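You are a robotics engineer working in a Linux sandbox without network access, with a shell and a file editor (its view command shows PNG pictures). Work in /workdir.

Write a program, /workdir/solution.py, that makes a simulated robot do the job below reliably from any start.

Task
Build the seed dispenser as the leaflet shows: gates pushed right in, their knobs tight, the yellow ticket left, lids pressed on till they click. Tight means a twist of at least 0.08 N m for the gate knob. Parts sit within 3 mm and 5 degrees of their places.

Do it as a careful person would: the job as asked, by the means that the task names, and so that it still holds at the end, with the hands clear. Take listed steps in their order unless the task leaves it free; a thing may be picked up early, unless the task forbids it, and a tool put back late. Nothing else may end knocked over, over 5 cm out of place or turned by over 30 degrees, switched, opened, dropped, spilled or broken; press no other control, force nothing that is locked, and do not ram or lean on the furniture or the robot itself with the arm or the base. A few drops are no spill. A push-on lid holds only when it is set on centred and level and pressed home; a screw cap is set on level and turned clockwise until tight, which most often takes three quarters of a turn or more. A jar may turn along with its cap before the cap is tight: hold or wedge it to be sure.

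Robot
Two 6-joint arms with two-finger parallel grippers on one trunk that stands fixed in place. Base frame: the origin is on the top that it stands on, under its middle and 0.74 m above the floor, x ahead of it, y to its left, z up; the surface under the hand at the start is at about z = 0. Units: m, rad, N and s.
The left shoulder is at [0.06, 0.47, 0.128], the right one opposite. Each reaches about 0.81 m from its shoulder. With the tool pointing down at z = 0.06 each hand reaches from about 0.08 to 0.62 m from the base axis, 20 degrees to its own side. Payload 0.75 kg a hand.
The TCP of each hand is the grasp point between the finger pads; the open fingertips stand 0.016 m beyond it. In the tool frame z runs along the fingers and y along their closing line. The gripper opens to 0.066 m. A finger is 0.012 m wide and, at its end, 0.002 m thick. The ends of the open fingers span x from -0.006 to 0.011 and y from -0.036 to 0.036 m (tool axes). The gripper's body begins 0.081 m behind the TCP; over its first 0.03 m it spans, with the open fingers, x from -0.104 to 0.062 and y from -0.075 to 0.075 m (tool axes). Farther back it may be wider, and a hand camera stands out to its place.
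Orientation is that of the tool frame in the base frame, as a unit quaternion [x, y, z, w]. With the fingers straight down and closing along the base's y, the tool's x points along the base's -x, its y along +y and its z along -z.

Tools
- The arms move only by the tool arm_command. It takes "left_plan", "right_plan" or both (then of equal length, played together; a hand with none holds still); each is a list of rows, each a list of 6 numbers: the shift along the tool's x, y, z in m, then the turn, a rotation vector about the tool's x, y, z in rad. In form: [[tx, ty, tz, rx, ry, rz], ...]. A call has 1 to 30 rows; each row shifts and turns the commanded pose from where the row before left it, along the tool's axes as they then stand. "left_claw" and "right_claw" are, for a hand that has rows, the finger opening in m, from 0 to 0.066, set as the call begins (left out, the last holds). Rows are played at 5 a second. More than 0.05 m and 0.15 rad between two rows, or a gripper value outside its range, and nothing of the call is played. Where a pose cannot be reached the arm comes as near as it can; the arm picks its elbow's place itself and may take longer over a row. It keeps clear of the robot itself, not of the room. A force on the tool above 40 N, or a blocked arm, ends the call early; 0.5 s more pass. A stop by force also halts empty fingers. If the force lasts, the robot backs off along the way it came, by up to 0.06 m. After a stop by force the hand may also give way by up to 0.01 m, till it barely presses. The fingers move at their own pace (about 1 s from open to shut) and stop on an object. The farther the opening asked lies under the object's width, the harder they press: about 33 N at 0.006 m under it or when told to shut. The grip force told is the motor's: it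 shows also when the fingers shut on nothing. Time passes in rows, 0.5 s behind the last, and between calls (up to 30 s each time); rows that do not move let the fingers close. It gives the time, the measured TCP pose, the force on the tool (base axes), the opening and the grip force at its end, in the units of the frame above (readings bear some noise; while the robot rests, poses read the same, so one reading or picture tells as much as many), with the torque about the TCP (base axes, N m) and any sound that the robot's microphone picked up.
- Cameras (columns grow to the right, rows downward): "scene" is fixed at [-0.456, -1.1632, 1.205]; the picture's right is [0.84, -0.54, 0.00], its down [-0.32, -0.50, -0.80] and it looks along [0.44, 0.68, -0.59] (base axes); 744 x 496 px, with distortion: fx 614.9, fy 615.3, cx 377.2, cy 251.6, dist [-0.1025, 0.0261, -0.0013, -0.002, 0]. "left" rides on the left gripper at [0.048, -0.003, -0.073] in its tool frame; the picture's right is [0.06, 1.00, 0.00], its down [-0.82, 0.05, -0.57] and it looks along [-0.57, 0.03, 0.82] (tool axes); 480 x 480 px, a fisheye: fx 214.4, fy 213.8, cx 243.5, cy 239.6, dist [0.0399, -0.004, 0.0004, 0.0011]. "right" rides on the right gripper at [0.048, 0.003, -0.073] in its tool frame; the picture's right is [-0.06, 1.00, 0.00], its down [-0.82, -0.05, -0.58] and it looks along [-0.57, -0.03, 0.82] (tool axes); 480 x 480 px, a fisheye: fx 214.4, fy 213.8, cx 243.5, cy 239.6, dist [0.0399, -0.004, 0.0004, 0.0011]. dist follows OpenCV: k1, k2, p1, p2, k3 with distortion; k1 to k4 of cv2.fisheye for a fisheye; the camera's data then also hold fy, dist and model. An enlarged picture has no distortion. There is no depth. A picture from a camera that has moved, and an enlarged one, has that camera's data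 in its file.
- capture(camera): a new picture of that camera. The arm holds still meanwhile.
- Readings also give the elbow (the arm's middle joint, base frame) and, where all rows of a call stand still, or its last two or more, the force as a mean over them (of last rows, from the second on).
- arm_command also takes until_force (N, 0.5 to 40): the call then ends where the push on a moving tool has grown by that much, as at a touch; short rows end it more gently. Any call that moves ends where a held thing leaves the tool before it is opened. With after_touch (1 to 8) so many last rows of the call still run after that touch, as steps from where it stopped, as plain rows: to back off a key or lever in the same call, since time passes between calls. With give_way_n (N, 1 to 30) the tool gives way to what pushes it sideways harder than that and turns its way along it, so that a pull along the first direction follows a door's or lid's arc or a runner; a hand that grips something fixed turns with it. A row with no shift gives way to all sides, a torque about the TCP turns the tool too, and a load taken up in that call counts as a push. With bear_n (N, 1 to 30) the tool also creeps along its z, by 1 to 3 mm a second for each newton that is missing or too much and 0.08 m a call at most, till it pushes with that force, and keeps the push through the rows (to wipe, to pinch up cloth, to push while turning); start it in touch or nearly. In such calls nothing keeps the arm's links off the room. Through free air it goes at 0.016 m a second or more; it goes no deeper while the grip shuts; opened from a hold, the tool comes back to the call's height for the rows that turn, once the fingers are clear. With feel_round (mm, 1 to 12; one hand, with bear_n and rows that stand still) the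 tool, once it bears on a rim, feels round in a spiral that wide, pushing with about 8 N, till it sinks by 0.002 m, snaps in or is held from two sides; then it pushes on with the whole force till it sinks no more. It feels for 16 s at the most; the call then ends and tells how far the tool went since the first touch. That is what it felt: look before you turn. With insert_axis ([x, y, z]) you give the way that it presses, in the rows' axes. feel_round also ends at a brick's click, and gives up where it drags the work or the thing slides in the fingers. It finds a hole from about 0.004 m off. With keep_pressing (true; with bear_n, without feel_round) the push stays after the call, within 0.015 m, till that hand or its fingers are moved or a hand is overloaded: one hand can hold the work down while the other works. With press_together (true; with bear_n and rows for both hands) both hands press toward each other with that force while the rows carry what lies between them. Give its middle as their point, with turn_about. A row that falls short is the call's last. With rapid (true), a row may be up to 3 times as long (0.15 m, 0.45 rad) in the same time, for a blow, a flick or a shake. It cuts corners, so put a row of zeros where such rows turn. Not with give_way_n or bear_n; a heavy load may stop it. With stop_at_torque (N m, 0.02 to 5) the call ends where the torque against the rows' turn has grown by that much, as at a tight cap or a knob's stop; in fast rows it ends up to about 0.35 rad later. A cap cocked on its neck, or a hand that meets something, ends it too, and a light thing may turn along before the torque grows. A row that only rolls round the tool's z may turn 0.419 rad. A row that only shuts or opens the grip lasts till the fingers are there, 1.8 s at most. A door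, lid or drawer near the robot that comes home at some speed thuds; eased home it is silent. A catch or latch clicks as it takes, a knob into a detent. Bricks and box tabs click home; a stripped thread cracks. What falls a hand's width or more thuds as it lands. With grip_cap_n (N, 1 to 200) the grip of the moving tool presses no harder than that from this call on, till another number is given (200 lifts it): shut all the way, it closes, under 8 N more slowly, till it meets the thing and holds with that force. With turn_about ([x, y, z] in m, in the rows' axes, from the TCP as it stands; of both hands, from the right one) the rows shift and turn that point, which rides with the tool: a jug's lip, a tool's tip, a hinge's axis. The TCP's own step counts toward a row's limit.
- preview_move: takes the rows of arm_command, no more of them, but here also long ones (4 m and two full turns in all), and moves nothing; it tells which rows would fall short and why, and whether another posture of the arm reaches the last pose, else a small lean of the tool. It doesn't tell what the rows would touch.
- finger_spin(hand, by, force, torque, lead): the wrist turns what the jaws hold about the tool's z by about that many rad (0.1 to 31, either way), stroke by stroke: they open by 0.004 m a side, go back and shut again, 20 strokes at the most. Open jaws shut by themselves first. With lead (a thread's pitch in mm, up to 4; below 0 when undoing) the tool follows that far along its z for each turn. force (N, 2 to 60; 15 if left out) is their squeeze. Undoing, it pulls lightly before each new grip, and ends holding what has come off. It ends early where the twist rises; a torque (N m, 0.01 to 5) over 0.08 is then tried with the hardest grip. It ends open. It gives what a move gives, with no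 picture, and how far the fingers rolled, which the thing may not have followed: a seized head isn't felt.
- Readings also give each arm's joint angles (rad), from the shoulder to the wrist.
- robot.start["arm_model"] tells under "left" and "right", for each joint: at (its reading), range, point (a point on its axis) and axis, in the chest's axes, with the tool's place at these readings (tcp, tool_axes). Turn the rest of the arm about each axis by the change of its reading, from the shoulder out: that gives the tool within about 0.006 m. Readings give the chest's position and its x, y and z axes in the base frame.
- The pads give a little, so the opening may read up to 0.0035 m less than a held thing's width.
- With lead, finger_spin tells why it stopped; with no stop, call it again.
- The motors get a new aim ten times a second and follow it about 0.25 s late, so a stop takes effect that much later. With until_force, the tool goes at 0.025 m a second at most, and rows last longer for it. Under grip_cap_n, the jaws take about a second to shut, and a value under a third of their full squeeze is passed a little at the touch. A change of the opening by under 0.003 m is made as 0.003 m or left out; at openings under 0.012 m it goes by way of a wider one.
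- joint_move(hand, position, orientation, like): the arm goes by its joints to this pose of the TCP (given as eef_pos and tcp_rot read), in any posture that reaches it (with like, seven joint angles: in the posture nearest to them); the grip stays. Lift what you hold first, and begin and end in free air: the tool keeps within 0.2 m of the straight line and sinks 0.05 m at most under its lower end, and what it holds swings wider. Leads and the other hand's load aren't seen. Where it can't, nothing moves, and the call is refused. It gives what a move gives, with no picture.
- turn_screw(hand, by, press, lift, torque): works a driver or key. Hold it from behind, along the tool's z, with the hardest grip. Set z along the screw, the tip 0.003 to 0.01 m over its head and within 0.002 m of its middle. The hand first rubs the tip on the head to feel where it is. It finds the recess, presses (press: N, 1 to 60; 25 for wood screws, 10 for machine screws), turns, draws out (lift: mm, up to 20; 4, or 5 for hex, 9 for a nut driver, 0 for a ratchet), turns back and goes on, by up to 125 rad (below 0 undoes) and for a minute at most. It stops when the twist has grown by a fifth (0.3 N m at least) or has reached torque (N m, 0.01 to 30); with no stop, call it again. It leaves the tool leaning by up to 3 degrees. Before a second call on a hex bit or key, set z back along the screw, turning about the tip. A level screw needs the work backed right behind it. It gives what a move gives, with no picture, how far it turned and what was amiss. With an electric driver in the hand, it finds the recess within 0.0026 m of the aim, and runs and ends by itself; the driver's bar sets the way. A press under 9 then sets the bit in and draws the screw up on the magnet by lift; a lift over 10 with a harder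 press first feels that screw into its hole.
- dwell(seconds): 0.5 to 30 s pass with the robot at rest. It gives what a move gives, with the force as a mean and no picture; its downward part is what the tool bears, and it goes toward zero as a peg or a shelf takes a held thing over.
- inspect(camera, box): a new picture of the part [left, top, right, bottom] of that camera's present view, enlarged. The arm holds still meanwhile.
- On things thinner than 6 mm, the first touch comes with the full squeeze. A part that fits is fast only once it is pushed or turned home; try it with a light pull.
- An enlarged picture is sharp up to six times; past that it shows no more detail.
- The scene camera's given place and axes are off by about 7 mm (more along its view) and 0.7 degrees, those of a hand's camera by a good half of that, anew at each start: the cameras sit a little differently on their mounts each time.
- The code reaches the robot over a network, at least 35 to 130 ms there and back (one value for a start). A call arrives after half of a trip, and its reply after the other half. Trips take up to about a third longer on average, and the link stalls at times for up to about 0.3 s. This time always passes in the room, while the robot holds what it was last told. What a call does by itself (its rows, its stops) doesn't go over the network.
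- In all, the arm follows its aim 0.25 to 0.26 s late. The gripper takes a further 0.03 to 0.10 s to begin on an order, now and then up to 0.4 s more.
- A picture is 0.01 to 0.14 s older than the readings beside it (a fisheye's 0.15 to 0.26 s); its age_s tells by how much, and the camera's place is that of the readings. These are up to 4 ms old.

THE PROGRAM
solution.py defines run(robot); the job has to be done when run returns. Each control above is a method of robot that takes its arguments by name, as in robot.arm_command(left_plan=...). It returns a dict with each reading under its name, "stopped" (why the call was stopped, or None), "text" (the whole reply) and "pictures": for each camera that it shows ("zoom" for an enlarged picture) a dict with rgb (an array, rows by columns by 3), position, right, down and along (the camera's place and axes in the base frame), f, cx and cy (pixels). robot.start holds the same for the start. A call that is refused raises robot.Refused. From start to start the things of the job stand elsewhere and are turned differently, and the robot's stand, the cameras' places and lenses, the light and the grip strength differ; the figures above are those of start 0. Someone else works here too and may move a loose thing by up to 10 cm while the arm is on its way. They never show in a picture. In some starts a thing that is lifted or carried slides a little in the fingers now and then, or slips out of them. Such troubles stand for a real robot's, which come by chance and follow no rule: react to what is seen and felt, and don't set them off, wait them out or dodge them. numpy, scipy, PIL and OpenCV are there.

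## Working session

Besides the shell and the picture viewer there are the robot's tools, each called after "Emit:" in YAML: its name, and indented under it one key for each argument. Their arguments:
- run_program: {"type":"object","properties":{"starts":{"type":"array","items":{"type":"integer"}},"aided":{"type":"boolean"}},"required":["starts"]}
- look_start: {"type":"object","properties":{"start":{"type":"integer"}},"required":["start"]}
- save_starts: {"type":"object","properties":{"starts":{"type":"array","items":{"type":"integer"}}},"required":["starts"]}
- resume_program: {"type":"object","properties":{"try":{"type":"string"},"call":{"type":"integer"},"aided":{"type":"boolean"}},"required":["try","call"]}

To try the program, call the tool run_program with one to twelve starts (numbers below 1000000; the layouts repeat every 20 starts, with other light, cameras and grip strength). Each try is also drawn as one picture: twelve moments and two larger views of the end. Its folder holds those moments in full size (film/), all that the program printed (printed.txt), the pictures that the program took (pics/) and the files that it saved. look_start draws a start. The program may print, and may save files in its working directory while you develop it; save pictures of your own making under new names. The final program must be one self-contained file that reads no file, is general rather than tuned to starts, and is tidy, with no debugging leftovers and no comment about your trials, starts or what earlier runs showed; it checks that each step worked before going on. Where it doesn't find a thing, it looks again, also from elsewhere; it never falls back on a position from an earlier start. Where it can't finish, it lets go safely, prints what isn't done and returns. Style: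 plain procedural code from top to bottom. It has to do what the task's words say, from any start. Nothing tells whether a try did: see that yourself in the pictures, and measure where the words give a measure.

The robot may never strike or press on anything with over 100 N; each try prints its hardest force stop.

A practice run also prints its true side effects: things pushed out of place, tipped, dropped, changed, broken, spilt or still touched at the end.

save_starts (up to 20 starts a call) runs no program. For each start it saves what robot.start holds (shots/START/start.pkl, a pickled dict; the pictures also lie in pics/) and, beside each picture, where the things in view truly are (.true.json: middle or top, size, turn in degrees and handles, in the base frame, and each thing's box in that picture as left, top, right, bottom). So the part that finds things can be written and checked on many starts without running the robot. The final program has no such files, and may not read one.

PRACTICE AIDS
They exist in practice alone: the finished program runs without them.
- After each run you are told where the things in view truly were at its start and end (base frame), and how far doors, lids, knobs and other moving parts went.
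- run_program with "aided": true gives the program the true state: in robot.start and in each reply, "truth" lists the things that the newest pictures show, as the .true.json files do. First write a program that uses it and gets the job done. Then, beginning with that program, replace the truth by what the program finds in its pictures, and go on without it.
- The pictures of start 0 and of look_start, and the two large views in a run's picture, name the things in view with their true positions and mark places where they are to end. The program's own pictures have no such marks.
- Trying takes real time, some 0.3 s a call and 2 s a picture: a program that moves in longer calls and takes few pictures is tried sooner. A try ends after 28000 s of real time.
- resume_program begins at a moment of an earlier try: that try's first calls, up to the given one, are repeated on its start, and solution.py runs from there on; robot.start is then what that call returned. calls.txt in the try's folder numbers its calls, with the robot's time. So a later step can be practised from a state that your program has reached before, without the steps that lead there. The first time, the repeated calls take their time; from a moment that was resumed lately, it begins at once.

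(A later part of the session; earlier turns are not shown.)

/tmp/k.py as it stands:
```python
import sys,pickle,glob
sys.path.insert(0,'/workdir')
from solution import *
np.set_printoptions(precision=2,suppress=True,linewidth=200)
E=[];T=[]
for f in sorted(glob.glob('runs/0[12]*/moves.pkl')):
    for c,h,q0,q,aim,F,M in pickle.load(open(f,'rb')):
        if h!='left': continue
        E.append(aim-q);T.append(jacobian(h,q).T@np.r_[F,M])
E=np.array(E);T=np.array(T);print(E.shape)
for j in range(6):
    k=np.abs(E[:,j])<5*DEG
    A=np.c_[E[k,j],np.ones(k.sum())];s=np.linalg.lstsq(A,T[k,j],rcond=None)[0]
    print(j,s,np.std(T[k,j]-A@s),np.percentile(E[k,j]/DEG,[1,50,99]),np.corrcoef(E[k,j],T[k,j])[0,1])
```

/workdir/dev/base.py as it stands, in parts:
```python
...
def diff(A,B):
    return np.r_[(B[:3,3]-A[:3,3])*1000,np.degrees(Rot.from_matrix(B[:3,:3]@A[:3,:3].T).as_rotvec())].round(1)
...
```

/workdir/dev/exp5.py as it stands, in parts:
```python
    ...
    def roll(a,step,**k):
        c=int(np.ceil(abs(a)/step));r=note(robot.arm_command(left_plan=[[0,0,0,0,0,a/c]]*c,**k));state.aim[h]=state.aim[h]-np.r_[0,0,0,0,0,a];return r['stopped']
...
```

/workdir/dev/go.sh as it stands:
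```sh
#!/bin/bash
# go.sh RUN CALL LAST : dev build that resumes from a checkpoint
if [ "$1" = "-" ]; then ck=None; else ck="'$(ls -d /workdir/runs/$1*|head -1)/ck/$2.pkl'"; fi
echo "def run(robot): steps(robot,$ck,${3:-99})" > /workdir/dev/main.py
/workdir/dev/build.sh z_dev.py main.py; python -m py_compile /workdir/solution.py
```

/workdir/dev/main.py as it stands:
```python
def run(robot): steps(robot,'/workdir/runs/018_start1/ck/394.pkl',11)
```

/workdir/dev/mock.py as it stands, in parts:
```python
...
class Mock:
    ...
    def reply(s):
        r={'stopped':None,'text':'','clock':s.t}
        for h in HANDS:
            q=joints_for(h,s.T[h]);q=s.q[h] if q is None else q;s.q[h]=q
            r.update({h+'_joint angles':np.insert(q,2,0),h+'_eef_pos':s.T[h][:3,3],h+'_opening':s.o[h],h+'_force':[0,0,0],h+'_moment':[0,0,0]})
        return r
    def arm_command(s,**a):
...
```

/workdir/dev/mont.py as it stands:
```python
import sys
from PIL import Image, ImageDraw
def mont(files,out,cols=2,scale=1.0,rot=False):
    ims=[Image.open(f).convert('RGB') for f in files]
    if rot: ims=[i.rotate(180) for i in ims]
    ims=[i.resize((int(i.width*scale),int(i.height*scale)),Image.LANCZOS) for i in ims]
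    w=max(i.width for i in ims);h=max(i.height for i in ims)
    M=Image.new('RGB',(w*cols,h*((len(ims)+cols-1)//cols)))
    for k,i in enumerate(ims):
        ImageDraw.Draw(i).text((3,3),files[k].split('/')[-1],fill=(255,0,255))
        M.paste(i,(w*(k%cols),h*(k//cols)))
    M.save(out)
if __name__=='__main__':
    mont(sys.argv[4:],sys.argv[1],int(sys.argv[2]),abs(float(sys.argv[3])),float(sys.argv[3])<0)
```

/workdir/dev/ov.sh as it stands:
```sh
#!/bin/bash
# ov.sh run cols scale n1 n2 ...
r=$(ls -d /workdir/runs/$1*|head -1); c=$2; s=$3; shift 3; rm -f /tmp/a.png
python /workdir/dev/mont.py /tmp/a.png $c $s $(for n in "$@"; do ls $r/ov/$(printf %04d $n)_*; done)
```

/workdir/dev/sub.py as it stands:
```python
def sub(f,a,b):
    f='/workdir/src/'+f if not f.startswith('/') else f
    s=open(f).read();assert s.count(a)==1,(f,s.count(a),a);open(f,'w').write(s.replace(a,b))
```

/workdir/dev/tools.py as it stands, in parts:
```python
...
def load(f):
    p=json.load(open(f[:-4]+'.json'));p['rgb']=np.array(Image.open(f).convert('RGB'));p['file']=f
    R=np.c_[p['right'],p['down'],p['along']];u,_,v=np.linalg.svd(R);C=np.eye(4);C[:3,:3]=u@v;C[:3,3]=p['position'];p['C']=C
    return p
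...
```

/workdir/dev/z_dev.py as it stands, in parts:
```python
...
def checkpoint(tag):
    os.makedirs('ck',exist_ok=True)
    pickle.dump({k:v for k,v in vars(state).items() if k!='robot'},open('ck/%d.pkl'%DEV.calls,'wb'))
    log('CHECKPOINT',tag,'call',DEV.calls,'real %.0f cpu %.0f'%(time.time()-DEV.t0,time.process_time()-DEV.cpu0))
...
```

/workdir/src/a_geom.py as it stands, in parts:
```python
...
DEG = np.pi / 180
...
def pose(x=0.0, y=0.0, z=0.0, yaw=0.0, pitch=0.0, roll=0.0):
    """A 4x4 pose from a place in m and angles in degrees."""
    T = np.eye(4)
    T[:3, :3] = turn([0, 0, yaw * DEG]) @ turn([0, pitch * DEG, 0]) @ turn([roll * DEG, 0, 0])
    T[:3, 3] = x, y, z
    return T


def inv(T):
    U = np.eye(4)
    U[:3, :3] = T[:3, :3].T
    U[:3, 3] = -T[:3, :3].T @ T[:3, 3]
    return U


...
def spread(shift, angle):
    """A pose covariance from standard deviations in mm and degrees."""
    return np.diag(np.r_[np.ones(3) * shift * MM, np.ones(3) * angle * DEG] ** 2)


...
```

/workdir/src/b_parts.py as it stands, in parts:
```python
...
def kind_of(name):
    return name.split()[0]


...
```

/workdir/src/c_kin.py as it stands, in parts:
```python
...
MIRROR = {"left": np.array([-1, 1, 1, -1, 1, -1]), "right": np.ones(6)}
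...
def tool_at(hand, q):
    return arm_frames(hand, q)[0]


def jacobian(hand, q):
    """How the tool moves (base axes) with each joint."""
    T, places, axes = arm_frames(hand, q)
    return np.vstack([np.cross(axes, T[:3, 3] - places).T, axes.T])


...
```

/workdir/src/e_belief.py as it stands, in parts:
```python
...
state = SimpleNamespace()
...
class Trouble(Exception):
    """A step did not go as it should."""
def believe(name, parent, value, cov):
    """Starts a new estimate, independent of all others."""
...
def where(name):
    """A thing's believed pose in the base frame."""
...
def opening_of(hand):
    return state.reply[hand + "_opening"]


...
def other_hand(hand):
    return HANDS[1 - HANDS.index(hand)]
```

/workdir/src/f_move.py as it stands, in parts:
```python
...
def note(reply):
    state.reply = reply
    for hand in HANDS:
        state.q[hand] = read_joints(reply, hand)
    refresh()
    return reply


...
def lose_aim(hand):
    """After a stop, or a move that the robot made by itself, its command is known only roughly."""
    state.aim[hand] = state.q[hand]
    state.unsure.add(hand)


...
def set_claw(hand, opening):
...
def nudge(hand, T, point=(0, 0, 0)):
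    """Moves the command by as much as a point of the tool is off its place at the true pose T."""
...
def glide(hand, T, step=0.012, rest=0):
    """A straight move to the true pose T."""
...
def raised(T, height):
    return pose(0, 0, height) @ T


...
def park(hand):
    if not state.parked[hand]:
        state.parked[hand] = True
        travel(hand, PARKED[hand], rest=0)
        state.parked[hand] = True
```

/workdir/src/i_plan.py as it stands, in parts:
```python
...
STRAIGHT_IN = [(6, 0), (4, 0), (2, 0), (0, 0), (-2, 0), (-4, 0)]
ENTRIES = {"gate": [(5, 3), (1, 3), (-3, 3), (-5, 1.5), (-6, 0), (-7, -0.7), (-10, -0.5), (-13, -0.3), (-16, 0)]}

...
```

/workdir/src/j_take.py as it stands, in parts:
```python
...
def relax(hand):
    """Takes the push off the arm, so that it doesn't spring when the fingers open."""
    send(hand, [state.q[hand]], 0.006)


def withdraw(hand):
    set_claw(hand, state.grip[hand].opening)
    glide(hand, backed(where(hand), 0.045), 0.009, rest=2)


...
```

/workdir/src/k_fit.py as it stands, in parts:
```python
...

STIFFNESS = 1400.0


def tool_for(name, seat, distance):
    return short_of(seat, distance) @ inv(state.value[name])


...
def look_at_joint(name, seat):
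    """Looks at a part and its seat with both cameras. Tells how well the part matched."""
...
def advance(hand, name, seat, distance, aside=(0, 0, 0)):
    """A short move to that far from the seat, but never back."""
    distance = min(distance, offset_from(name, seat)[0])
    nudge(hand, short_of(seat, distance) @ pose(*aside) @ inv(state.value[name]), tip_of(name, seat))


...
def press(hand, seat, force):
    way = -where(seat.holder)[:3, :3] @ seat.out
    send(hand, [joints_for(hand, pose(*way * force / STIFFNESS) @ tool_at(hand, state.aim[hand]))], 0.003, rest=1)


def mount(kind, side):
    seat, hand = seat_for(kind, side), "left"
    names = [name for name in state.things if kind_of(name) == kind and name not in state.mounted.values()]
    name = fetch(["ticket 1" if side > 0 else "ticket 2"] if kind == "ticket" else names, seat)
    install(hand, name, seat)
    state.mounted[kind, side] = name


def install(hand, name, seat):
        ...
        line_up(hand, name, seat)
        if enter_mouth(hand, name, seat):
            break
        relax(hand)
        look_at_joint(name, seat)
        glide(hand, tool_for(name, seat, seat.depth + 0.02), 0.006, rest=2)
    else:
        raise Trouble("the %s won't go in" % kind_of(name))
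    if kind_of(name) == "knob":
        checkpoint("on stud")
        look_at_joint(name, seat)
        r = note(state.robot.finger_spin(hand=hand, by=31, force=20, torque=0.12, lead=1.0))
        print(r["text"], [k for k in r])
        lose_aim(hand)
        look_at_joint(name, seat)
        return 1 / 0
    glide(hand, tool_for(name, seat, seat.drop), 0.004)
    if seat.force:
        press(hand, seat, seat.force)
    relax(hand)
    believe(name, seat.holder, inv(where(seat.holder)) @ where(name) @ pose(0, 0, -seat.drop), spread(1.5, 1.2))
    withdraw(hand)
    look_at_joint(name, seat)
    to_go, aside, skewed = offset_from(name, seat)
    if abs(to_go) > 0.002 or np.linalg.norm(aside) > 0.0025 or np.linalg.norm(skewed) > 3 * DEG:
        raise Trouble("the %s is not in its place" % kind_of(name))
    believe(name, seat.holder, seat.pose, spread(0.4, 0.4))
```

```bash
cd /workdir; cat >> /tmp/k.py <<'E'
for f in sorted(glob.glob('runs/0[012]*/moves.pkl')):
    for c,h,q0,q,aim,F,M in pickle.load(open(f,'rb')):
        if np.linalg.norm(F)>7 and h=='left': print(f[5:8],c,'F',F,'M',M,'tau',jacobian(h,q).T@np.r_[F,M],'e',(aim-q)/DEG,'d',(tool_at(h,aim)-tool_at(h,q))[:3,3]*1e3)
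E
python /tmp/k.py | tail -n +8 | cut -c1-230 | head -40
```

```text
010 28 F [-7.0, 2.5, -4.2] M [-0.03, 0.07, -0.03] tau [ 0.04  0.94  2.08  0.06  1.7  -0.02] e [ 0.11  0.5  -0.72 -0.61  0.14  0.22] d [ 2.32  0.4  -0.32]
010 31 F [6.2, -0.4, 3.4] M [-0.01, 0.12, -0.03] tau [ 0.06  0.06 -1.73  0.04 -1.25 -0.03] e [ 0.42 -0.35 -0.21 -0.86  0.08  0.5 ] d [-1.02  0.39  3.45]
010 92 F [-4.4, 5.7, -3.0] M [-0.06, -0.1, 0.0] tau [-0.24  0.84  2.   -0.03  1.32  0.01] e [ 0.05  0.29 -0.36 -0.06  0.13  0.28] d [ 0.43 -0.93 -0.56]
011 92 F [-3.0, 6.6, -2.4] M [0.07, 0.11, 0.07] tau [-1.12  1.22  2.19  0.17  1.65  0.02] e [-0.14  0.38 -0.81  0.04  0.05 -0.23] d [ 2.24 -1.35  1.02]
012 92 F [-3.5, 7.1, -2.0] M [-0.11, 0.01, -0.07] tau [-0.94  0.76  1.96  0.17  1.51 -0.  ] e [-0.04  0.32 -0.64  0.04  0.07  0.12] d [ 1.16 -1.46  0.6 ]
012 101 F [5.0, -8.3, 0.6] M [0.06, 0.07, 0.04] tau [ 0.73 -0.08 -1.94 -0.11 -1.81  0.  ] e [-0.06 -1.38  0.55 -0.1  -0.56 -0.1 ] d [ 0.3   0.79 10.92]
012 104 F [4.5, -9.3, 0.6] M [0.12, 0.05, 0.08] tau [ 1.27 -0.04 -2.03 -0.   -1.89  0.01] e [-0.26 -1.56  0.33  0.19 -0.33 -0.1 ] d [ 1.14  1.85 13.41]
012 105 F [4.5, -9.2, -0.3] M [0.09, 0.03, 0.08] tau [ 1.24  0.45 -1.73  0.07 -1.87  0.02] e [-0.35 -1.57  0.32  0.19 -0.35 -0.1 ] d [ 1.81  2.34 13.6 ]
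012 108 F [5.2, -8.4, 0.3] M [0.05, 0.13, 0.05] tau [ 0.67  0.13 -1.85 -0.05 -1.8   0.01] e [-0.27 -1.36  0.21 -0.07 -0.09  0.09] d [ 1.74  2.65 12.44]
012 112 F [-2.8, -0.5, 13.8] M [0.34, 0.27, 0.21] tau [ 1.23 -7.44 -4.13 -0.75  0.08 -0.01] e [-0.57  1.15  0.59  0.46 -0.34  0.35] d [  2.41   4.16 -15.53]
013 78 F [-3.7, 5.3, -3.0] M [-0.06, 0.02, -0.02] tau [-0.34  0.91  1.99  0.2   1.34  0.  ] e [-0.02  0.1  -0.11  0.02 -0.41  0.18] d [ 1.06 -1.49  0.  ]
013 79 F [-4.3, 5.2, -2.6] M [-0.07, -0.03, -0.02] tau [-0.07  0.65  1.86  0.25  1.33  0.01] e [-0.02  0.1  -0.09  0.02 -0.3   0.18] d [ 0.88 -1.11 -0.16]
013 119 F [-4.3, 5.8, -2.7] M [-0.09, -0.05, -0.05] tau [-0.25  0.65  1.97  0.19  1.4  -0.01] e [-0.09 -0.07  0.35  0.2  -0.48 -0.11] d [ 0.34 -0.33 -1.33]
013 126 F [-4.4, 5.1, -2.9] M [-0.09, -0.07, -0.04] tau [ 0.02  0.82  1.96  0.28  1.29 -0.  ] e [-0.1  -0.17  0.34  0.2  -0.4  -0.05] d [ 0.17  0.06 -0.49]
013 131 F [-3.6, 5.6, -2.8] M [-0.08, -0.07, 0.01] tau [-0.51  0.77  1.92  0.09  1.31  0.04] e [-0.08 -0.2   0.27  0.2  -0.35 -0.11] d [ 0.03 -0.06  0.21]
013 136 F [-3.4, 5.8, -3.5] M [-0.1, -0.11, -0.03] tau [-0.61  1.07  2.1   0.05  1.29  0.01] e [-0.11 -0.24  0.31  0.19 -0.6  -0.11] d [ 0.62 -0.43  0.5 ]
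013 175 F [3.1, -6.3, 0.9] M [0.04, 0.05, 0.04] tau [ 0.89  0.16 -1.38  0.18 -1.33  0.02] e [-0.09 -1.07  0.02  0.11  0.04 -0.05] d [-0.74  1.8   9.32]
013 177 F [3.4, -6.5, 1.2] M [0.12, 0.09, 0.04] tau [ 0.84  0.12 -1.45  0.13 -1.32 -0.01] e [ 0.01 -1.04  0.02  0.11  0.02 -0.05] d [-1.33  1.12  9.13]
013 209 F [4.5, -7.1, 1.6] M [-0.08, -0.12, -0.03] tau [ 0.59 -0.24 -2.05 -0.07 -1.85  0.  ] e [ 0.02 -1.95  0.02  0.12  0.19  0.15] d [-2.57  2.88 16.88]
013 212 F [4.4, -7.2, 1.5] M [-0.06, -0.11, -0.03] tau [ 0.67 -0.17 -2.01 -0.04 -1.83 -0.01] e [ 0.09 -1.88 -0.16 -0.01  0.38  0.26] d [-2.74  2.73 17.38]
014 189 F [3.1, -6.6, 1.0] M [0.1, 0.08, 0.04] tau [ 0.97  0.1  -1.81  0.03 -1.34 -0.01] e [-0.45 -1.01  0.44  0.33 -0.4  -0.31] d [0.91 3.12 5.38]
014 228 F [4.2, -5.7, 2.6] M [0.05, 0.07, 0.04] tau [ 0.18 -0.44 -2.02 -0.3  -1.38  0.01] e [-0.37 -1.13  0.63 -0.12 -0.67  0.05] d [1.65 3.54 6.26]
014 230 F [3.1, -6.3, 1.7] M [0.09, 0.09, 0.05] tau [ 0.75 -0.   -1.7  -0.02 -1.31  0.  ] e [-0.12 -1.12  0.61 -0.03 -0.57  0.29] d [-0.24  2.25  6.14]
014 234 F [4.3, -6.0, 2.2] M [0.07, 0.07, 0.02] tau [ 0.25 -0.13 -1.85 -0.25 -1.42 -0.02] e [-0.08 -1.17  0.41  0.15 -0.3   0.13] d [-1.18  2.34  7.36]
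014 235 F [3.7, -6.3, 1.7] M [0.05, 0.08, 0.02] tau [ 0.57  0.06 -1.73 -0.08 -1.41 -0.01] e [-0.02 -1.02  0.29  0.08 -0.25 -0.02] d [-1.14  1.65  6.82]
014 239 F [4.2, -6.6, 1.3] M [0.09, 0.1, 0.05] tau [ 0.45  0.27 -1.7  -0.12 -1.43  0.  ] e [-0.41 -1.06  0.28  0.25 -0.4  -0.08] d [1.17 2.98 7.09]
014 244 F [4.6, -6.3, 2.9] M [0.07, 0.13, 0.02] tau [ 0.23 -0.44 -2.18 -0.29 -1.49 -0.02] e [-0.42 -1.2   0.5   0.21 -0.37  0.04] d [0.81 4.06 6.95]
014 245 F [2.7, -6.7, 2.4] M [0.12, 0.09, 0.01] tau [ 1.07 -0.25 -1.91  0.01 -1.37 -0.05] e [-0.46 -1.1   0.31  0.2  -0.23 -0.04] d [1.29 4.09 7.21]
014 254 F [4.1, -6.4, 1.8] M [0.09, 0.1, 0.03] tau [ 0.44  0.06 -1.79 -0.15 -1.42 -0.02] e [-0.05 -0.98  0.15 -0.04  0.06  0.2 ] d [-0.83  2.46  7.26]
014 255 F [3.5, -6.2, 1.3] M [0.11, 0.12, 0.08] tau [ 0.55  0.27 -1.52 -0.04 -1.27  0.02] e [-0.18 -0.94  0.1   0.38 -0.12 -0.32] d [-0.66  1.78  6.74]
014 271 F [4.1, -5.5, 2.6] M [0.05, 0.11, 0.04] tau [ 0.8  -0.32 -2.12 -0.03 -1.34  0.01] e [-0.06 -0.82  0.38 -0.03 -0.38 -0.03] d [-0.86  1.39  4.38]
014 295 F [-4.2, 5.9, -2.9] M [0.09, 0.09, 0.05] tau [-0.27  0.55  1.95  0.21  1.66  0.01] e [-0.41  0.47 -0.61  0.39 -0.36 -0.27] d [ 3.58 -1.62 -0.75]
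014 297 F [4.2, -7.5, 2.6] M [0.11, 0.03, 0.04] tau [ 0.69 -0.09 -1.88 -0.04 -1.67 -0.  ] e [-0.45 -1.24  0.5   0.37 -0.53  0.19] d [0.9  3.57 7.71]
014 298 F [4.2, -7.0, 3.1] M [0.1, 0.03, 0.02] tau [ 0.56 -0.43 -2.02 -0.12 -1.62 -0.02] e [-0.44 -1.21  0.58  0.36 -0.57  0.2 ] d [0.85 3.49 7.06]
014 299 F [4.0, -7.7, 2.7] M [0.15, 0.04, 0.05] tau [ 0.84 -0.14 -1.94 -0.02 -1.65 -0.01] e [-0.45 -1.46  0.9   0.38 -0.81  0.31] d [0.68 3.92 7.56]
014 300 F [4.6, -6.7, 3.2] M [0.11, 0.08, 0.04] tau [ 0.3  -0.5  -2.09 -0.2  -1.57 -0.01] e [-0.54 -1.03  0.04  0.38 -0.1  -0.17] d [1.54 3.93 8.31]
014 302 F [4.4, -6.9, 2.8] M [0.07, 0.12, 0.03] tau [ 0.44 -0.32 -2.   -0.08 -1.58 -0.  ] e [-0.07 -1.11  0.21 -0.11 -0.05 -0.15] d [-0.66  2.84  8.59]
014 304 F [-3.8, 6.0, -3.0] M [0.07, -0.01, 0.02] tau [-0.43  0.55  1.9   0.07  1.56 -0.01] e [-0.37  0.45 -0.63  0.27 -0.09 -0.38] d [ 3.17 -0.82 -0.46]
014 306 F [5.0, -6.8, 3.2] M [0.07, -0.01, 0.04] tau [ 0.17 -0.44 -2.08 -0.28 -1.71  0.01] e [-0.37 -1.45  0.83  0.33 -0.69  0.04] d [0.12 3.84 7.82]
014 307 F [3.4, -6.9, 2.2] M [0.11, 0.03, 0.02] tau [ 0.84 -0.02 -1.65  0.04 -1.48 -0.02] e [-0.39 -1.38  0.84  0.29 -0.8   0.12] d [0.62 3.59 7.26]
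```

```bash
cd /workdir; cat > /tmp/e.py <<'E'
import sys;sys.path.insert(0,'/workdir/dev')
from sub import sub
sub('k_fit.py','''    if kind_of(name) == "knob":
        checkpoint("on stud")
        look_at_joint(name, seat)
        r = note(state.robot.finger_spin(hand=hand, by=31, force=20, torque=0.12, lead=1.0))
        print(r["text"], [k for k in r])
        lose_aim(hand)
        look_at_joint(name, seat)
        return 1 / 0
    glide(hand, tool_for(name, seat, seat.drop), 0.004)
    if seat.force:
        press(hand, seat, seat.force)
    relax(hand)
    believe(name, seat.holder, inv(where(seat.holder)) @ where(name) @ pose(0, 0, -seat.drop), spread(1.5, 1.2))
    withdraw(hand)
''','''    if kind_of(name) == "knob":
        screw_on(hand, name, seat)
        believe(name, seat.holder, seat.pose, spread(1.5, 1.2))
    else:
        glide(hand, tool_for(name, seat, seat.drop), 0.004)
        if seat.force:
            press(hand, seat, seat.force)
        relax(hand)
        believe(name, seat.holder, inv(where(seat.holder)) @ where(name) @ pose(0, 0, -seat.drop), spread(1.5, 1.2))
    withdraw(hand)
''')
sub('k_fit.py','''def mount(kind, side):''','''def roll(hand, angle, step, **limit):
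    """Turns the tool about its own axis, clockwise for a positive angle. Tells whether a limit stopped it."""
    for part in np.diff(np.linspace(0, angle, 1 + int(np.ceil(abs(angle) / step / 30)))):
        count = int(np.ceil(abs(part) / step))
        note(state.robot.arm_command(**{hand + "_plan": [[0, 0, 0, 0, 0, part / count]] * count}, **limit))
        state.aim[hand] = state.aim[hand] + np.eye(6)[5] * MIRROR[hand] * part
        if state.reply["stopped"]:
            state.aim[hand] = state.q[hand]
            if "torque" not in state.reply["stopped"]:
                raise Trouble("the %s arm was stopped: %s" % (hand, state.reply["stopped"]))
            return True
    return False


def room_to_roll(hand, way):
    """How far the wrist can still turn clockwise (way 1) or back (way -1)."""
    return way * 2.7 - MIRROR[hand][5] * state.aim[hand][5]


def feels_tight(hand):
    """Twists a little further, step by step, till the knob resists with well over the torque that is asked."""
    for step in range(9):
        roll(hand, 0.025, 0.025)
        if -np.dot(state.reply[hand + "_moment"], where(hand)[:3, 2]) > TIGHT:
            return True
    return False


def screw_on(hand, name, seat):
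    """Turns a knob that sits on its stud, stroke by stroke, till it is tight."""
    park(other_hand(hand))
    for distance in (0.005, 0.004):
        advance(hand, name, seat, distance)
    turned = 0.0
    for stroke in range(11):
        angle = room_to_roll(hand, 1)
        stopped = roll(hand, angle, 0.3 if turned < 24 else 0.1, stop_at_torque=0.1)
        if stopped and feels_tight(hand):
            return relax(hand)
        turned += angle
        relax(hand)
        set_claw(hand, 0.038)
        roll(hand, room_to_roll(hand, -1), 0.4)
        if stroke in (1, 3):
            nudge(hand, raised(where(hand), -0.0015))
        set_claw(hand, 0.0)
        if abs(opening_of(hand) - state.grip[hand].width) > 0.004:
            raise Trouble("the knob has left the fingers")
    raise Trouble("the knob doesn't get tight")


def mount(kind, side):''')
sub('k_fit.py','STIFFNESS = 1400.0\n','STIFFNESS = 1400.0\nTIGHT = 0.2\n')
sub('i_plan.py','''ENTRIES = {"gate": [(5, 3), (1, 3), (-3, 3), (-5, 1.5), (-6, 0), (-7, -0.7), (-10, -0.5), (-13, -0.3), (-16, 0)]}''',
'''ENTRIES = {"gate": [(5, 3), (1, 3), (-3, 3), (-5, 1.5), (-6, 0), (-7, -0.7), (-10, -0.5), (-13, -0.3), (-16, 0)],
           "knob": [(6, 0), (4, 0), (2, 0), (0, 0), (-1.5, 0), (-3.5, 0)]}''')
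E
python /tmp/e.py; grep -v accept runs/020_start1/printed.txt | cut -c1-200 | tail -42 | head -24; dev/go.sh 020 494 11
```

```text
[510 661s]   LOOK knob 1 m=0.37 go 5.1 aside [0.2 0.1 0. ] turn [-0.2 -0.1 -0.3]
[511 661s]    > finger_spin fingers rolled: 6.178 | strokes: 7
clock: 722.9
left_eef_pos: [0.362, 0.0579, 0.158]
left_tcp_rot: [0.912, -0.41, 0.017, -0.027]
left_force: [2.8, -4.8, 1.5]
left_mean force: [2.0, -2.7, 1.31]
left_moment: [0.08, 0.09, 0.04]
left_opening: 0.0592
left_gripper_force: 0.0
left_joint angles: [0.963, 0.564, 0.0, 0.983, -0.065, 1.593, -3.026]
left_elbow: [0.18, 0.2969, 0.35]
right_eef_pos: [0.2556, -0.0388, 0.2707]
right_tcp_rot: [-0.33, 0.739, 0.244, 0.534]
right_force: [-1.2, 0.7, 0.3]
right_mean force: [-0.1, -0.12, -0.21]
right_moment: [-0.01, -0.03, 0.0]
right_opening: 0.066
right_gripper_force: 0.1
right_joint angles: [1.332, -0.148, 0.0, 2.061, -1.543, 0.457, 1.71]
right_elbow: [0.063, -0.4559, 0.4341]
chest position: [-0.0002, 0.0002, 0.1279]
chest axes: [[1.0, 0.0, 0.0], [0.0, 1.0, 0.0], [0.0, 0.0, 1.0]]
fingers rolled: 6.178
```

Emit:
resume_program:
  try: "020_start1"
  call: 494

```text
start 1: the program ran to its end; ended at 699 s after 66 calls; force stops 0; side effects: dsp knob0 is still touched; picture: runs/023_start1/film.png
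truly, at the start (base frame, m): dispenser foot middle [0.421, 0.105, 0.018], turned -88.0 degrees; bin bracket middle [0.247, 0.308, 0.024], turned -114.0 degrees; spill pan middle [0.415, 0.282, 0.009], turned 0.0 degrees; spill grid middle [0.6, 0.226, 0.007], turned -109.0 degrees; side panel middle [0.451, 0.434, 0.062], turned -67.0 degrees; spout housing middle [0.361, -0.05, 0.032], turned -80.0 degrees; slide gate middle [0.273, 0.138, 0.014], turned -105.0 degrees; seed hopper middle [0.489, -0.049, 0.058], turned -91.0 degrees; hopper pane middle [0.449, -0.253, 0.037], turned -86.0 degrees; chia price ticket middle [0.37, -0.258, 0.029], turned -86.0 degrees; side panel middle [0.469, 0.39, 0.062], turned -67.0 degrees; spout housing middle [0.367, -0.147, 0.032], turned -98.0 degrees; slide gate middle [0.268, 0.064, 0.014], turned -90.0 degrees; seed hopper middle [0.469, -0.141, 0.058], turned -96.0 degrees; hopper pane middle [0.489, -0.25, 0.037], turned -86.0 degrees; flax price ticket middle [0.41, -0.256, 0.029], turned -86.0 degrees
truly, at the end (base frame, m): dispenser foot middle [0.421, 0.105, 0.018], turned -88.0 degrees; bin bracket middle [0.421, 0.105, 0.123], turned -88.0 degrees; spill pan middle [0.421, 0.104, 0.021], turned 92.0 degrees; spill grid middle [0.422, 0.104, 0.023], turned -88.0 degrees; side panel middle [0.424, 0.021, 0.068], turned -88.0 degrees; spout housing middle [0.415, 0.149, 0.125], turned -87.0 degrees; slide gate middle [0.391, 0.058, 0.147], turned -87.0 degrees; seed hopper middle [0.489, -0.049, 0.058], turned -91.0 degrees; hopper pane middle [0.449, -0.253, 0.037], turned -86.0 degrees; chia price ticket middle [0.37, -0.258, 0.029], turned -86.0 degrees; side panel middle [0.418, 0.189, 0.068], turned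 -88.0 degrees; spout housing middle [0.418, 0.06, 0.125], turned -88.0 degrees; slide gate middle [0.392, 0.148, 0.147], turned -87.0 degrees; seed hopper middle [0.469, -0.141, 0.058], turned -96.0 degrees; hopper pane middle [0.489, -0.25, 0.037], turned -86.0 degrees; flax price ticket middle [0.41, -0.256, 0.029], turned -86.0 degrees
0.3 0.2 0.2 0.2 0.2 0.4]
[550 690s]   LOOK knob 1 m=0.65 go 17.8 aside [ 0.3 -0.5  0. ] turn [0.1 0.4 0. ]
[551 692s]     mv go 16.0 aside [ 0.1 -0.3  0. ] turn [0.1 0.4 0. ] F [5.3, -8.6, 2.7] M [0.1, 0.11, 0.06] e [-0.1 -1.6  0.7 -0.  -0.4 -0.4] op 24.4
[552 692s]     mv go 14.4 aside [-0.  0.  0.] turn [0.2 0.4 0.1] F [6.8, -8.0, 1.9] M [0.07, 0.13, 0.02] e [-0.1 -1.7  1.  -0.1 -0.8 -0.4] op 24.4
[553 693s]     mv go 12.1 aside [0.5 0.5 0. ] turn [0.1 0.1 0.1] F [5.7, -8.2, 2.7] M [0.07, 0.08, -0.02] e [-0.1 -1.6  0.8  0.1 -0.5 -0.5] op 24.4
[554 694s]     mv go 10.5 aside [0.6 0.1 0. ] turn [-0.   0.   0.1] F [6.7, -8.3, 3.0] M [0.07, 0.09, -0.03] e [-0.  -1.5  0.8  0.1 -0.4 -0.2] op 24.4
[555 695s]     mv go 9.4 aside [-0.9  0.3  0. ] turn [-0. -0. -0.] F [5.7, -7.5, 3.5] M [0.04, 0.08, 0.0] e [-0.1 -1.3  0.6  0.  -0.4 -0.2] op 24.4
[556 696s]     mv go 8.4 aside [-1.5 -1.   0. ] turn [-0.5 -0.3 -0.1] F [-1.8, 1.4, 6.3] M [-0.13, 0.01, 0.04] e [-0.3  0.6 -0.  -0.   0.2 -0.4] op 24.4
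[556 696s] ENTER knob 1 False go 8.4 aside [-1.5 -1.   0. ] turn [-0.5 -0.3 -0.1]
[557 696s]     mv go 8.7 aside [-1.3 -0.8  0. ] turn [-0.5 -0.3 -0.1] F [1.0, -1.8, 4.0] M [0.12, 0.05, -0.02] e [ 0.  -0.   0.1  0.1 -0.1  0. ] op 24.4
[559 696s]   accept #67 l foot m=0.36 n=1267 d [-0.6  0.1 -0.6  0.2 -0.  -0.1] sd [0.4 0.4 0.3 0.1 0.1 0.1]
[559 696s]   NO MATCH #68 l ['gate 1'] 0.21272035100616607
[559 696s]   accept #69 r foot m=0.35 n=1129 d [-0.   0.1 -0.2  0.   0.1 -0. ] sd [0.3 0.3 0.2 0.1 0.1 0.1]
[559 696s]   NO MATCH #70 r ['gate 1'] 0.1452267100552805
[559 696s]   accept #71 l knob 1 m=0.40 n=114 d [ 0.   0.   0.  -0.   0.  -0.2] sd [0.1 0.1 0.2 0.2 0.2 0.4]
[559 696s]   accept #72 r knob 1 m=0.69 n=71 d [ 0.   0.1 -0.  -0.1  0.1 -0.2] sd [0.3 0.3 0.3 0.2 0.2 0.4]
[559 696s]   LOOK knob 1 m=0.69 go 9.0 aside [-0.9 -0.7  0. ] turn [-0.5 -0.3 -0.3]
[560 699s]     mv go 30.2 aside [-1.7  0.4  0. ] turn [0.2 0.  0.3] F [-4.2, 4.9, -3.1] M [-0.1, -0.05, -0.02] e [-0.2  0.2 -0.3  0.2 -0.  -0.3] op 24.4
Traceback (most recent call last):
  File "solution.py", line 1817, in steps
    n=held_in('left')[0];install('left',n,seat_for(kind,side));state.mounted[kind,side]=n;checkpoint('done')
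                         ~~~~~~~^^^^^^^^^^^^^^^^^^^^^^^^^^^^^^
  File "solution.py", line 1789, in g
    r=f(*a,**k)
  File "solution.py", line 1692, in install
    raise Trouble("the %s won't go in" % kind_of(name))
<run_path>.Trouble: the knob won't go in
[560 699s] END real 190 cpu 10
```

```bash
cd /workdir; cut -c1-170 runs/023_start1/printed.txt | head -64
```

```text
[494 643s] CHECKPOINT holding knob 1 call 494 real 106 cpu 0
[495 647s]     mv go 31.8 aside [-2.6  0.8  0. ] turn [0.1 0.  0.1] F [-2.6, 4.3, -0.6] M [0.09, 0.13, 0.0] e [-0.2  0.5 -0.4  0.  -0.1 -0.3] op 24.4
[498 653s]   accept #1 l foot m=0.48 n=1293 d [-0.3  0.9  0.1 -0.1  0.4 -0. ] sd [1.5 1.6 0.9 0.3 0.3 0.5]
[498 653s]   NO MATCH #2 l ['gate 1'] 0.30565250123172394
[498 653s]   accept #3 r foot m=0.54 n=1431 d [ 1.4  0.3  0.7  0.  -0.3 -0.2] sd [1.8 1.8 1.4 0.3 0.3 0.4]
[498 653s]   NO MATCH #4 r ['gate 1'] 0.2503491277198554
[498 653s]   accept #5 l knob 1 m=0.36 n=114 d [-0.   0.1  2.6  0.1 -2.3 -0.3] sd [1.1 0.2 1.  0.4 1.2 0.5]
[498 653s]   accept #6 r knob 1 m=0.66 n=70 d [-0.2 -0.1 -0.3  0.2  0.5 -0.1] sd [0.6 0.5 0.5 0.4 0.4 0.5]
[498 653s]   LOOK knob 1 m=0.66 go 34.0 aside [-2.8 -0.7  0. ] turn [ 0.3 -2.2 -0.1]
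[499 654s]     mv go 23.3 aside [ 0.4 -0.2  0. ] turn [ 0.2 -0.  -0. ] F [-2.3, 2.8, 0.0] M [0.1, 0.06, 0.03] e [-0.3  0.   0.4  0.3 -0.5 -0.4] op 24.4
[500 655s]     mv go 17.1 aside [ 0.4 -1.4  0. ] turn [ 0.1  0.1 -0.1] F [5.3, -6.9, 2.0] M [0.07, 0.03, 0.01] e [-0.3 -1.3  0.6  0.2 -0.3 -0.3] op 24.4
[502 655s]   accept #7 l foot m=0.50 n=1345 d [-0.5  0.  -0.1 -0.1  0.1  0. ] sd [0.4 0.4 0.3 0.1 0.1 0.2]
[502 655s]   NO MATCH #8 l ['gate 1'] 0.21327482540967316
[502 655s]   accept #9 r foot m=0.51 n=1169 d [ 0.3 -0.2 -0.2 -0.  -0.1 -0.1] sd [0.4 0.4 0.3 0.1 0.1 0.2]
[502 655s]   NO MATCH #10 r ['gate 1'] 0.2344070432325289
[502 655s]   accept #11 l knob 1 m=0.37 n=114 d [-0.   0.1  0.4 -0.  -0.1 -0.1] sd [0.2 0.1 0.2 0.3 0.3 0.5]
[502 655s]   accept #12 r knob 1 m=0.65 n=70 d [ 0.   0.2  0.   0.2 -0.4 -0.2] sd [0.3 0.3 0.3 0.2 0.3 0.5]
[502 655s]   LOOK knob 1 m=0.65 go 17.3 aside [ 0.5 -1.5  0. ] turn [ 0.2 -0.2 -0.3]
[503 657s]     mv go 14.6 aside [-0.  -0.4  0. ] turn [ 0.3 -0.1 -0.2] F [5.4, -7.7, 2.5] M [0.09, 0.03, 0.01] e [-0.4 -1.6  0.7  0.2 -0.4 -0.2] op 24.4
[504 658s]     mv go 14.1 aside [-0.2 -0.2  0. ] turn [ 0.3 -0.1 -0.2] F [5.8, -8.8, 1.7] M [0.14, 0.07, 0.05] e [-0.4 -1.6  0.9  0.3 -0.5 -0.2] op 24.4
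[505 658s]     mv go 12.6 aside [-0.   0.7  0. ] turn [ 0.3 -0.2 -0.2] F [5.9, -8.4, 2.7] M [0.11, 0.04, 0.05] e [-0.4 -1.5  0.7  0.4 -0.5 -0.2] op 24.4
[506 659s]     mv go 11.2 aside [-0.1  0.3  0. ] turn [ 0.1 -0.1  0.1] F [4.5, -6.2, 2.3] M [0.14, 0.06, -0.02] e [-0.4 -1.3  0.7  0.3 -0.5 -0.4] op 24.4
[507 660s]     mv go 9.3 aside [0.1 0.  0. ] turn [-0.1 -0.1  0.1] F [5.3, -7.3, 2.9] M [0.12, 0.04, 0.07] e [-0.3 -1.2  0.7  0.2 -0.5 -0.4] op 24.4
[508 661s]     mv go 9.2 aside [ 0.2 -0.3  0. ] turn [-0.4 -0.3  0.1] F [3.9, -6.8, 5.1] M [0.14, 0.03, 0.01] e [-0.3 -1.   0.8  0.2 -0.5 -0.4] op 24.4
[508 661s] ENTER knob 1 False go 9.2 aside [ 0.2 -0.3  0. ] turn [-0.4 -0.3  0.1]
[509 661s]     mv go 9.4 aside [-0.2 -0.9  0. ] turn [-0.5 -0.3  0. ] F [-1.0, 3.0, -1.0] M [-0.1, -0.11, 0.01] e [-0.1  0.1 -0.1 -0.   0.1  0. ] op 24.4
[511 661s]   accept #13 l foot m=0.38 n=1246 d [ 0.4 -0.2  0.1  0.  -0.2 -0. ] sd [0.4 0.4 0.3 0.1 0.1 0.2]
[511 661s]   NO MATCH #14 l ['gate 1'] 0.23827415804744903
[511 661s]   accept #15 r foot m=0.37 n=1107 d [ 0.1 -0.5 -0.1 -0.  -0.1 -0. ] sd [0.4 0.4 0.3 0.1 0.1 0.1]
[511 661s]   NO MATCH #16 r ['gate 1'] 0.1923189428676796
[511 661s]   accept #17 l knob 1 m=0.36 n=114 d [-0.   0.   0.2  0.  -0.1 -0.2] sd [0.2 0.1 0.2 0.2 0.2 0.4]
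[511 661s]   accept #18 r knob 1 m=0.60 n=71 d [-0.  -0.  -0.3  0.3 -0.4 -0.1] sd [0.3 0.3 0.3 0.2 0.2 0.4]
[511 661s]   LOOK knob 1 m=0.60 go 9.3 aside [-0.3 -0.8  0. ] turn [-0.4 -0.5 -0.1]
[512 664s]     mv go 31.1 aside [-1.9  0.3  0. ] turn [ 0.  -0.1  0.1] F [-4.7, 7.3, -3.4] M [-0.09, -0.09, 0.04] e [-0.3  0.4 -0.6  0.1  0.4 -0.3] op 24.4
[514 664s]   accept #19 l foot m=0.47 n=1383 d [ 0.2 -0.  -0.1  0.   0.1 -0.1] sd [0.9 0.9 0.4 0.1 0.1 0.4]
[514 664s]   NO MATCH #20 l ['gate 1'] 0.26239340905102426
[514 664s]   accept #21 r foot m=0.52 n=1353 d [ 0.   0.6  0.2  0.  -0.   0. ] sd [0.5 0.5 0.2 0.1 0.1 0.2]
[514 664s]   NO MATCH #22 r ['gate 1'] 0.23161352631214602
[514 664s]   accept #24 r knob 1 m=0.76 n=71 d [-0.2 -0.5  0.4  1.1 -0.8 -0.2] sd [1.1 0.3 1.  0.4 1.2 0.5]
[514 664s]   LOOK knob 1 m=0.76 go 31.5 aside [-2.2  0.   0. ] turn [ 0.7 -0.8 -0. ]
[515 666s]     mv go 26.2 aside [ 1.2 -1.6  0. ] turn [-0.2 -0.3  0.3] F [5.9, -8.5, 2.7] M [0.12, 0.05, 0.0] e [-0.3 -1.4  0.7  0.2 -0.3 -0.7] op 24.4
[516 667s]     mv go 18.4 aside [-0.3  0.5  0. ] turn [-0.1 -0.3  0.2] F [5.7, -8.2, 2.8] M [0.12, 0.02, 0.05] e [-0.4 -1.2  0.2  0.3  0.  -0.7] op 24.4
[518 667s]   accept #25 l foot m=0.46 n=1308 d [-0.2  0.1 -0.2  0.1 -0.1  0.1] sd [0.4 0.4 0.3 0.1 0.1 0.2]
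[518 667s]   NO MATCH #26 l ['gate 1'] 0.24162228376698977
[518 667s]   accept #27 r foot m=0.49 n=1155 d [ 0.1  0.2 -0.  -0.   0.   0. ] sd [0.3 0.3 0.1 0.1 0.1 0.2]
[518 667s]   NO MATCH #28 r ['gate 1'] 0.2227238523573168
[518 667s]   accept #29 l knob 1 m=0.38 n=114 d [-0.  -0.   0.   0.1  0.1  0.1] sd [0.4 0.2 0.3 0.3 0.4 0.5]
[518 667s]   accept #30 r knob 1 m=0.67 n=70 d [-0.2 -0.1 -0.   0.2  0.1 -0.2] sd [0.3 0.3 0.3 0.2 0.3 0.5]
[518 667s]   LOOK knob 1 m=0.67 go 18.4 aside [-0.2  0.5  0. ] turn [ 0.  -0.2  0.1]
[519 668s]     mv go 17.0 aside [-0.4  0.6  0. ] turn [ 0.  -0.2  0.1] F [3.0, -4.8, 0.1] M [0.06, -0.01, 0.02] e [-0.3 -1.   0.1  0.3 -0.  -0.7] op 24.4
[520 669s]     mv go 15.1 aside [-0.1  0.   0. ] turn [-0.1 -0.2 -0.3] F [1.5, -1.0, 2.1] M [0.13, 0.03, 0.03] e [-0.3  0.2  0.   0.2  0.  -0.3] op 24.4
[521 670s]     mv go 14.6 aside [-0.2 -0.4  0. ] turn [-0.2 -0.2 -0.1] F [-0.4, 1.3, 0.0] M [0.04, -0.02, 0.02] e [-0.3  0.1  0.6  0.2 -0.5 -0.3] op 24.4
[522 671s]     mv go 9.5 aside [-0.3 -0.6  0. ] turn [-0.3 -0.2 -0.1] F [5.1, -6.4, 4.7] M [0.06, 0.13, -0.02] e [-0.4 -1.   0.4  0.1 -0.2 -0.5] op 24.4
[523 672s]     mv go 9.4 aside [-0.2 -0.5  0. ] turn [-0.4 -0.2 -0.1] F [4.0, -6.8, 3.1] M [0.03, 0.08, -0.01] e [-0.4 -0.9  0.5  0.1 -0.1 -0.6] op 24.4
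[524 672s]     mv go 9.1 aside [-0.5 -0.3  0. ] turn [-0.5 -0.2 -0.1] F [4.8, -6.7, 5.7] M [0.09, 0.11, 0.01] e [-0.5 -0.7  0.7  0.  -0.3 -0.6] op 24.4
[524 672s] ENTER knob 1 False go 9.1 aside [-0.5 -0.3  0. ] turn [-0.5 -0.2 -0.1]
[525 673s]     mv go 9.1 aside [-0.5 -0.9  0. ] turn [-0.6 -0.3 -0.1] F [0.1, 2.1, 1.7] M [-0.09, -0.07, -0.02] e [-0.1  0.  -0.   0.   0.1  0. ] op 24.4
[527 673s]   accept #31 l foot m=0.36 n=1240 d [-0.3 -0.  -0.5  0.2 -0.  -0.1] sd [0.3 0.4 0.3 0.1 0.1 0.1]
[527 673s]   NO MATCH #32 l ['gate 1'] 0.21090804612577163
[527 673s]   NO MATCH #33 r ['foot', 'pan', 'bracket', 'grid', 'panel 1', 'panel 2', 'gate 1', 'gate 2', 'spout 1', 'spout 2'] 0.34329052909297225
[527 673s]   NO MATCH #34 r ['gate 1'] 0.1931410727377191
[527 673s]   accept #35 l knob 1 m=0.40 n=114 d [ 0.  -0.   0.   0.1 -0.   0. ] sd [0.2 0.1 0.2 0.2 0.3 0.4]
[527 673s]   accept #36 r knob 1 m=0.67 n=71 d [ 0.  -0.1 -0.5  0.  -0.1 -0.2] sd [0.3 0.3 0.3 0.2 0.2 0.4]
[527 673s]   LOOK knob 1 m=0.67 go 9.1 aside [-0.3 -0.8  0. ] turn [-0.5 -0.4 -0.2]
```

```bash
cd /workdir; ls runs/023_start1/ov | head -20; dev/ov.sh 023 3 1 2 4 5 6 17 18
```

```text
0001_498.jpg
0002_498.jpg
0003_498.jpg
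0004_498.jpg
0005_498.jpg
0006_498.jpg
0007_502.jpg
0008_502.jpg
0009_502.jpg
0010_502.jpg
0011_502.jpg
0012_502.jpg
0013_511.jpg
0014_511.jpg
0015_511.jpg
0016_511.jpg
0017_511.jpg
0018_511.jpg
0019_514.jpg
0020_514.jpg
```

View /tmp/a.png

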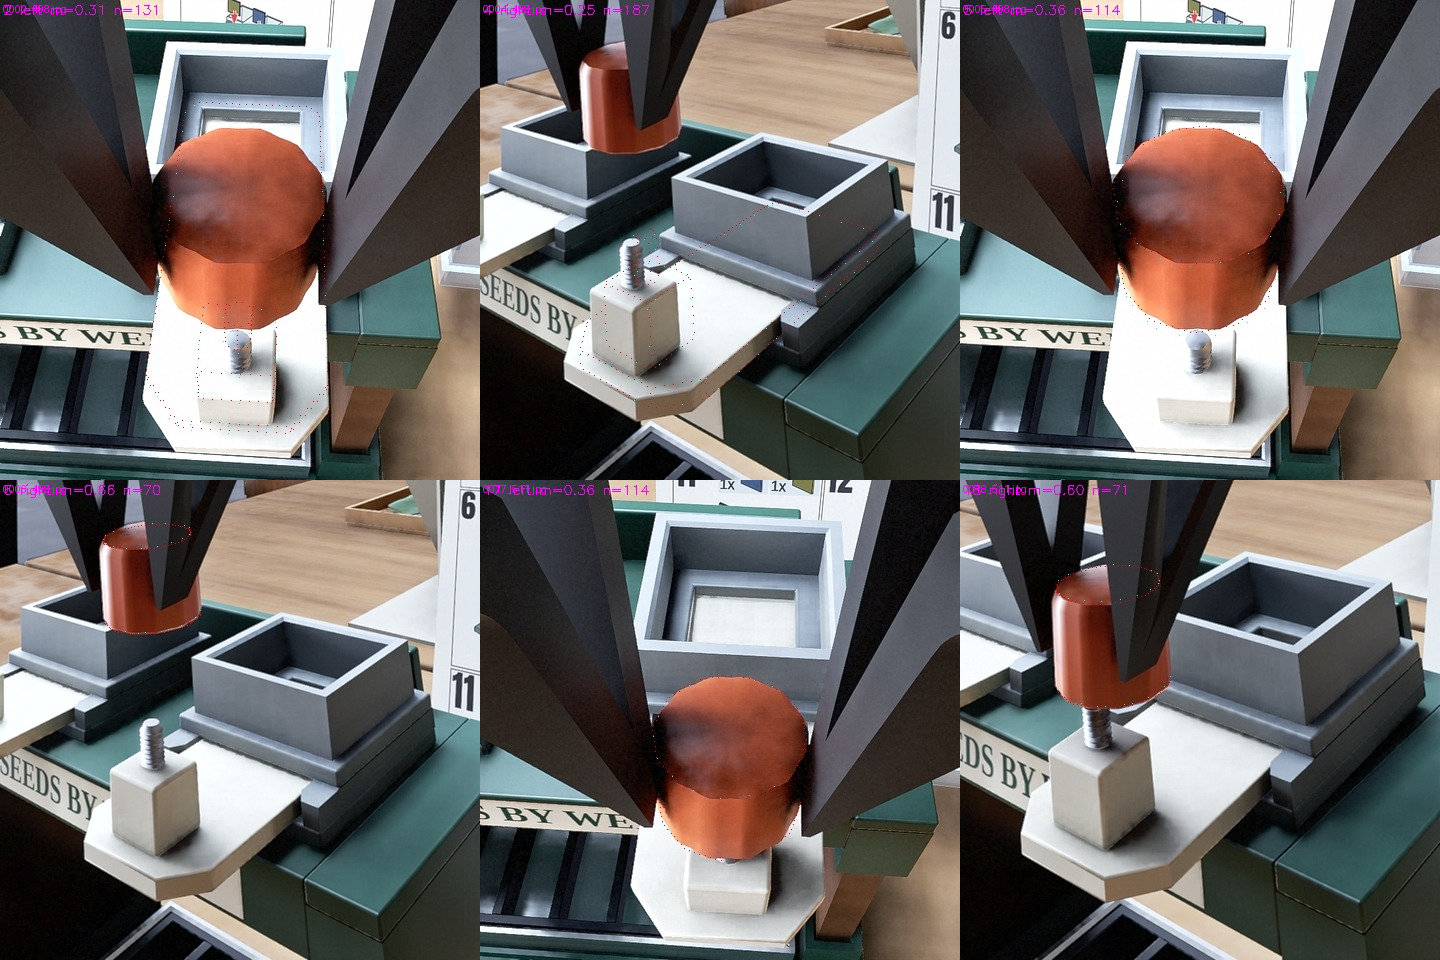

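```bash
cd /workdir; ls runs/020_start1 runs/023_start1; grep -n -E "gate 1|STEP|CHECK|GRASP|PUT" runs/020_start1/printed.txt | cut -c1-170 | head -60
```

```text
runs/020_start1:
calls.txt
ck
film
film.png
moves.pkl
ov
ph
pics
printed.txt
solution.py

runs/023_start1:
calls.txt
ck
film
film.png
moves.pkl
ov
ph
pics
printed.txt
solution.py
1:[394 511s] CHECKPOINT holding gate 1 call 394 real 0 cpu 0
7:[398 520s]   accept #5 l gate 1 m=0.57 n=173 d [-0.1 -0.   0.  -0.2  0.1 -0. ] sd [1.1 0.3 1.3 0.4 1.2 0.4]
8:[398 520s]   accept #6 r gate 1 m=0.63 n=226 d [-0.4 -0.1  0.2  0.7 -0.1 -0.3] sd [0.5 0.5 0.5 0.3 0.3 0.3]
9:[398 520s]   LOOK gate 1 m=0.63 go 81.2 aside [0.  0.3 3.8] turn [-0.1 -0.  -0.2]
16:[402 523s]   accept #11 l gate 1 m=0.58 n=174 d [-0.1 -0.  -0.  -0.1  0.1  0. ] sd [0.2 0.2 0.2 0.2 0.2 0.2]
17:[402 523s]   accept #12 r gate 1 m=0.62 n=225 d [ 0.1 -0.3  0.1  0.4 -0.1 -0.1] sd [0.3 0.3 0.2 0.2 0.2 0.2]
18:[402 523s]   LOOK gate 1 m=0.62 go 70.2 aside [ 0.  -0.7  3.2] turn [0.1 0.2 0.2]
28:[411 531s] ENTER gate 1 True go 44.3 aside [ 0. -0.  0.] turn [-0.1 -0.1 -0.3]
36:[419 540s]   accept #17 l gate 1 m=0.56 n=181 d [-0.   0.9  0.2  0.9  0.1  0.1] sd [1.5 1.5 1.5 1.2 1.2 1.2]
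37:[419 540s]   accept #18 r gate 1 m=0.50 n=185 d [ 0.2  0.1  0.1 -0.4  0.2  0.1] sd [0.4 0.3 0.5 0.4 0.4 0.3]
38:[419 540s]   LOOK gate 1 m=0.56 go -0.2 aside [ 0.  -0.1  0.5] turn [0.3 0.2 0.2]
39:[419 540s] CHECKPOINT done call 419 real 40 cpu 3
40:[419 540s] STEP gate 1
41:[420 546s] GRASP left gate 2 grip [-36.   0.  12.] yaw 0 tilt 10 [270.  64.  -0.  -0.   0.  -0.]
47:[432 558s] CHECKPOINT holding gate 2 call 432 real 55 cpu 4
85:[458 587s] CHECKPOINT done gate 1 call 458 real 98 cpu 6
86:[458 587s] STEP knob -1
87:[459 594s] GRASP right knob 1 grip [-4.  0. 11.] yaw 0 tilt 0 [ 200. -195.   -0.    0.   -0.  -19.]
93:[471 610s] PUT right knob 1 [240.  50.   0.   0.   0. -30.]
97:[482 628s] GRASP left knob 1 grip [-4.  0. 11.] yaw 0 tilt 0 [240.  50.   0.   0.  -0. -31.]
103:[494 643s] CHECKPOINT holding knob 1 call 494 real 151 cpu 11
106:[498 653s]   accept #49 l gate 1 m=0.56 n=132 d [0.4 0.  0.4 0.2 0.  0.1] sd [0.6 0.5 0.5 0.4 0.4 0.5]
108:[498 653s]   accept #51 r gate 1 m=0.49 n=187 d [ 0.1  0.   0.1 -0.3  0.2  0. ] sd [0.5 0.4 0.4 0.3 0.3 0.3]
115:[502 655s]   accept #55 l gate 1 m=0.56 n=120 d [-0.2  0.4  0.1  0.  -0.1 -0. ] sd [0.2 0.2 0.3 0.2 0.2 0.2]
117:[502 655s]   accept #57 r gate 1 m=0.47 n=186 d [ 0.2 -0.5 -0.3 -0.1  0.   0.1] sd [0.3 0.3 0.3 0.2 0.2 0.2]
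128:[508 661s] CHECKPOINT on stud call 508 real 176 cpu 13
130:[510 661s]   accept #61 l gate 1 m=0.57 n=87 d [-0.4 -0.1  0.4 -0.   0.1  0.1] sd [0.2 0.2 0.3 0.2 0.2 0.2]
132:[510 661s]   accept #63 r gate 1 m=0.49 n=145 d [ 0.4 -0.4 -0.1 -0.1 -0.1  0.3] sd [0.2 0.2 0.2 0.2 0.2 0.2]
161:[513 723s]   accept #67 l gate 1 m=0.60 n=79 d [-0.6  0.5  0.3 -0.2  0.1 -0.4] sd [0.3 0.3 0.3 0.2 0.3 0.2]
163:[513 723s]   accept #69 r gate 1 m=0.59 n=75 d [-0.8  0.6 -0.3 -0.1 -0.4 -0.2] sd [0.2 0.2 0.2 0.1 0.2 0.2]
```

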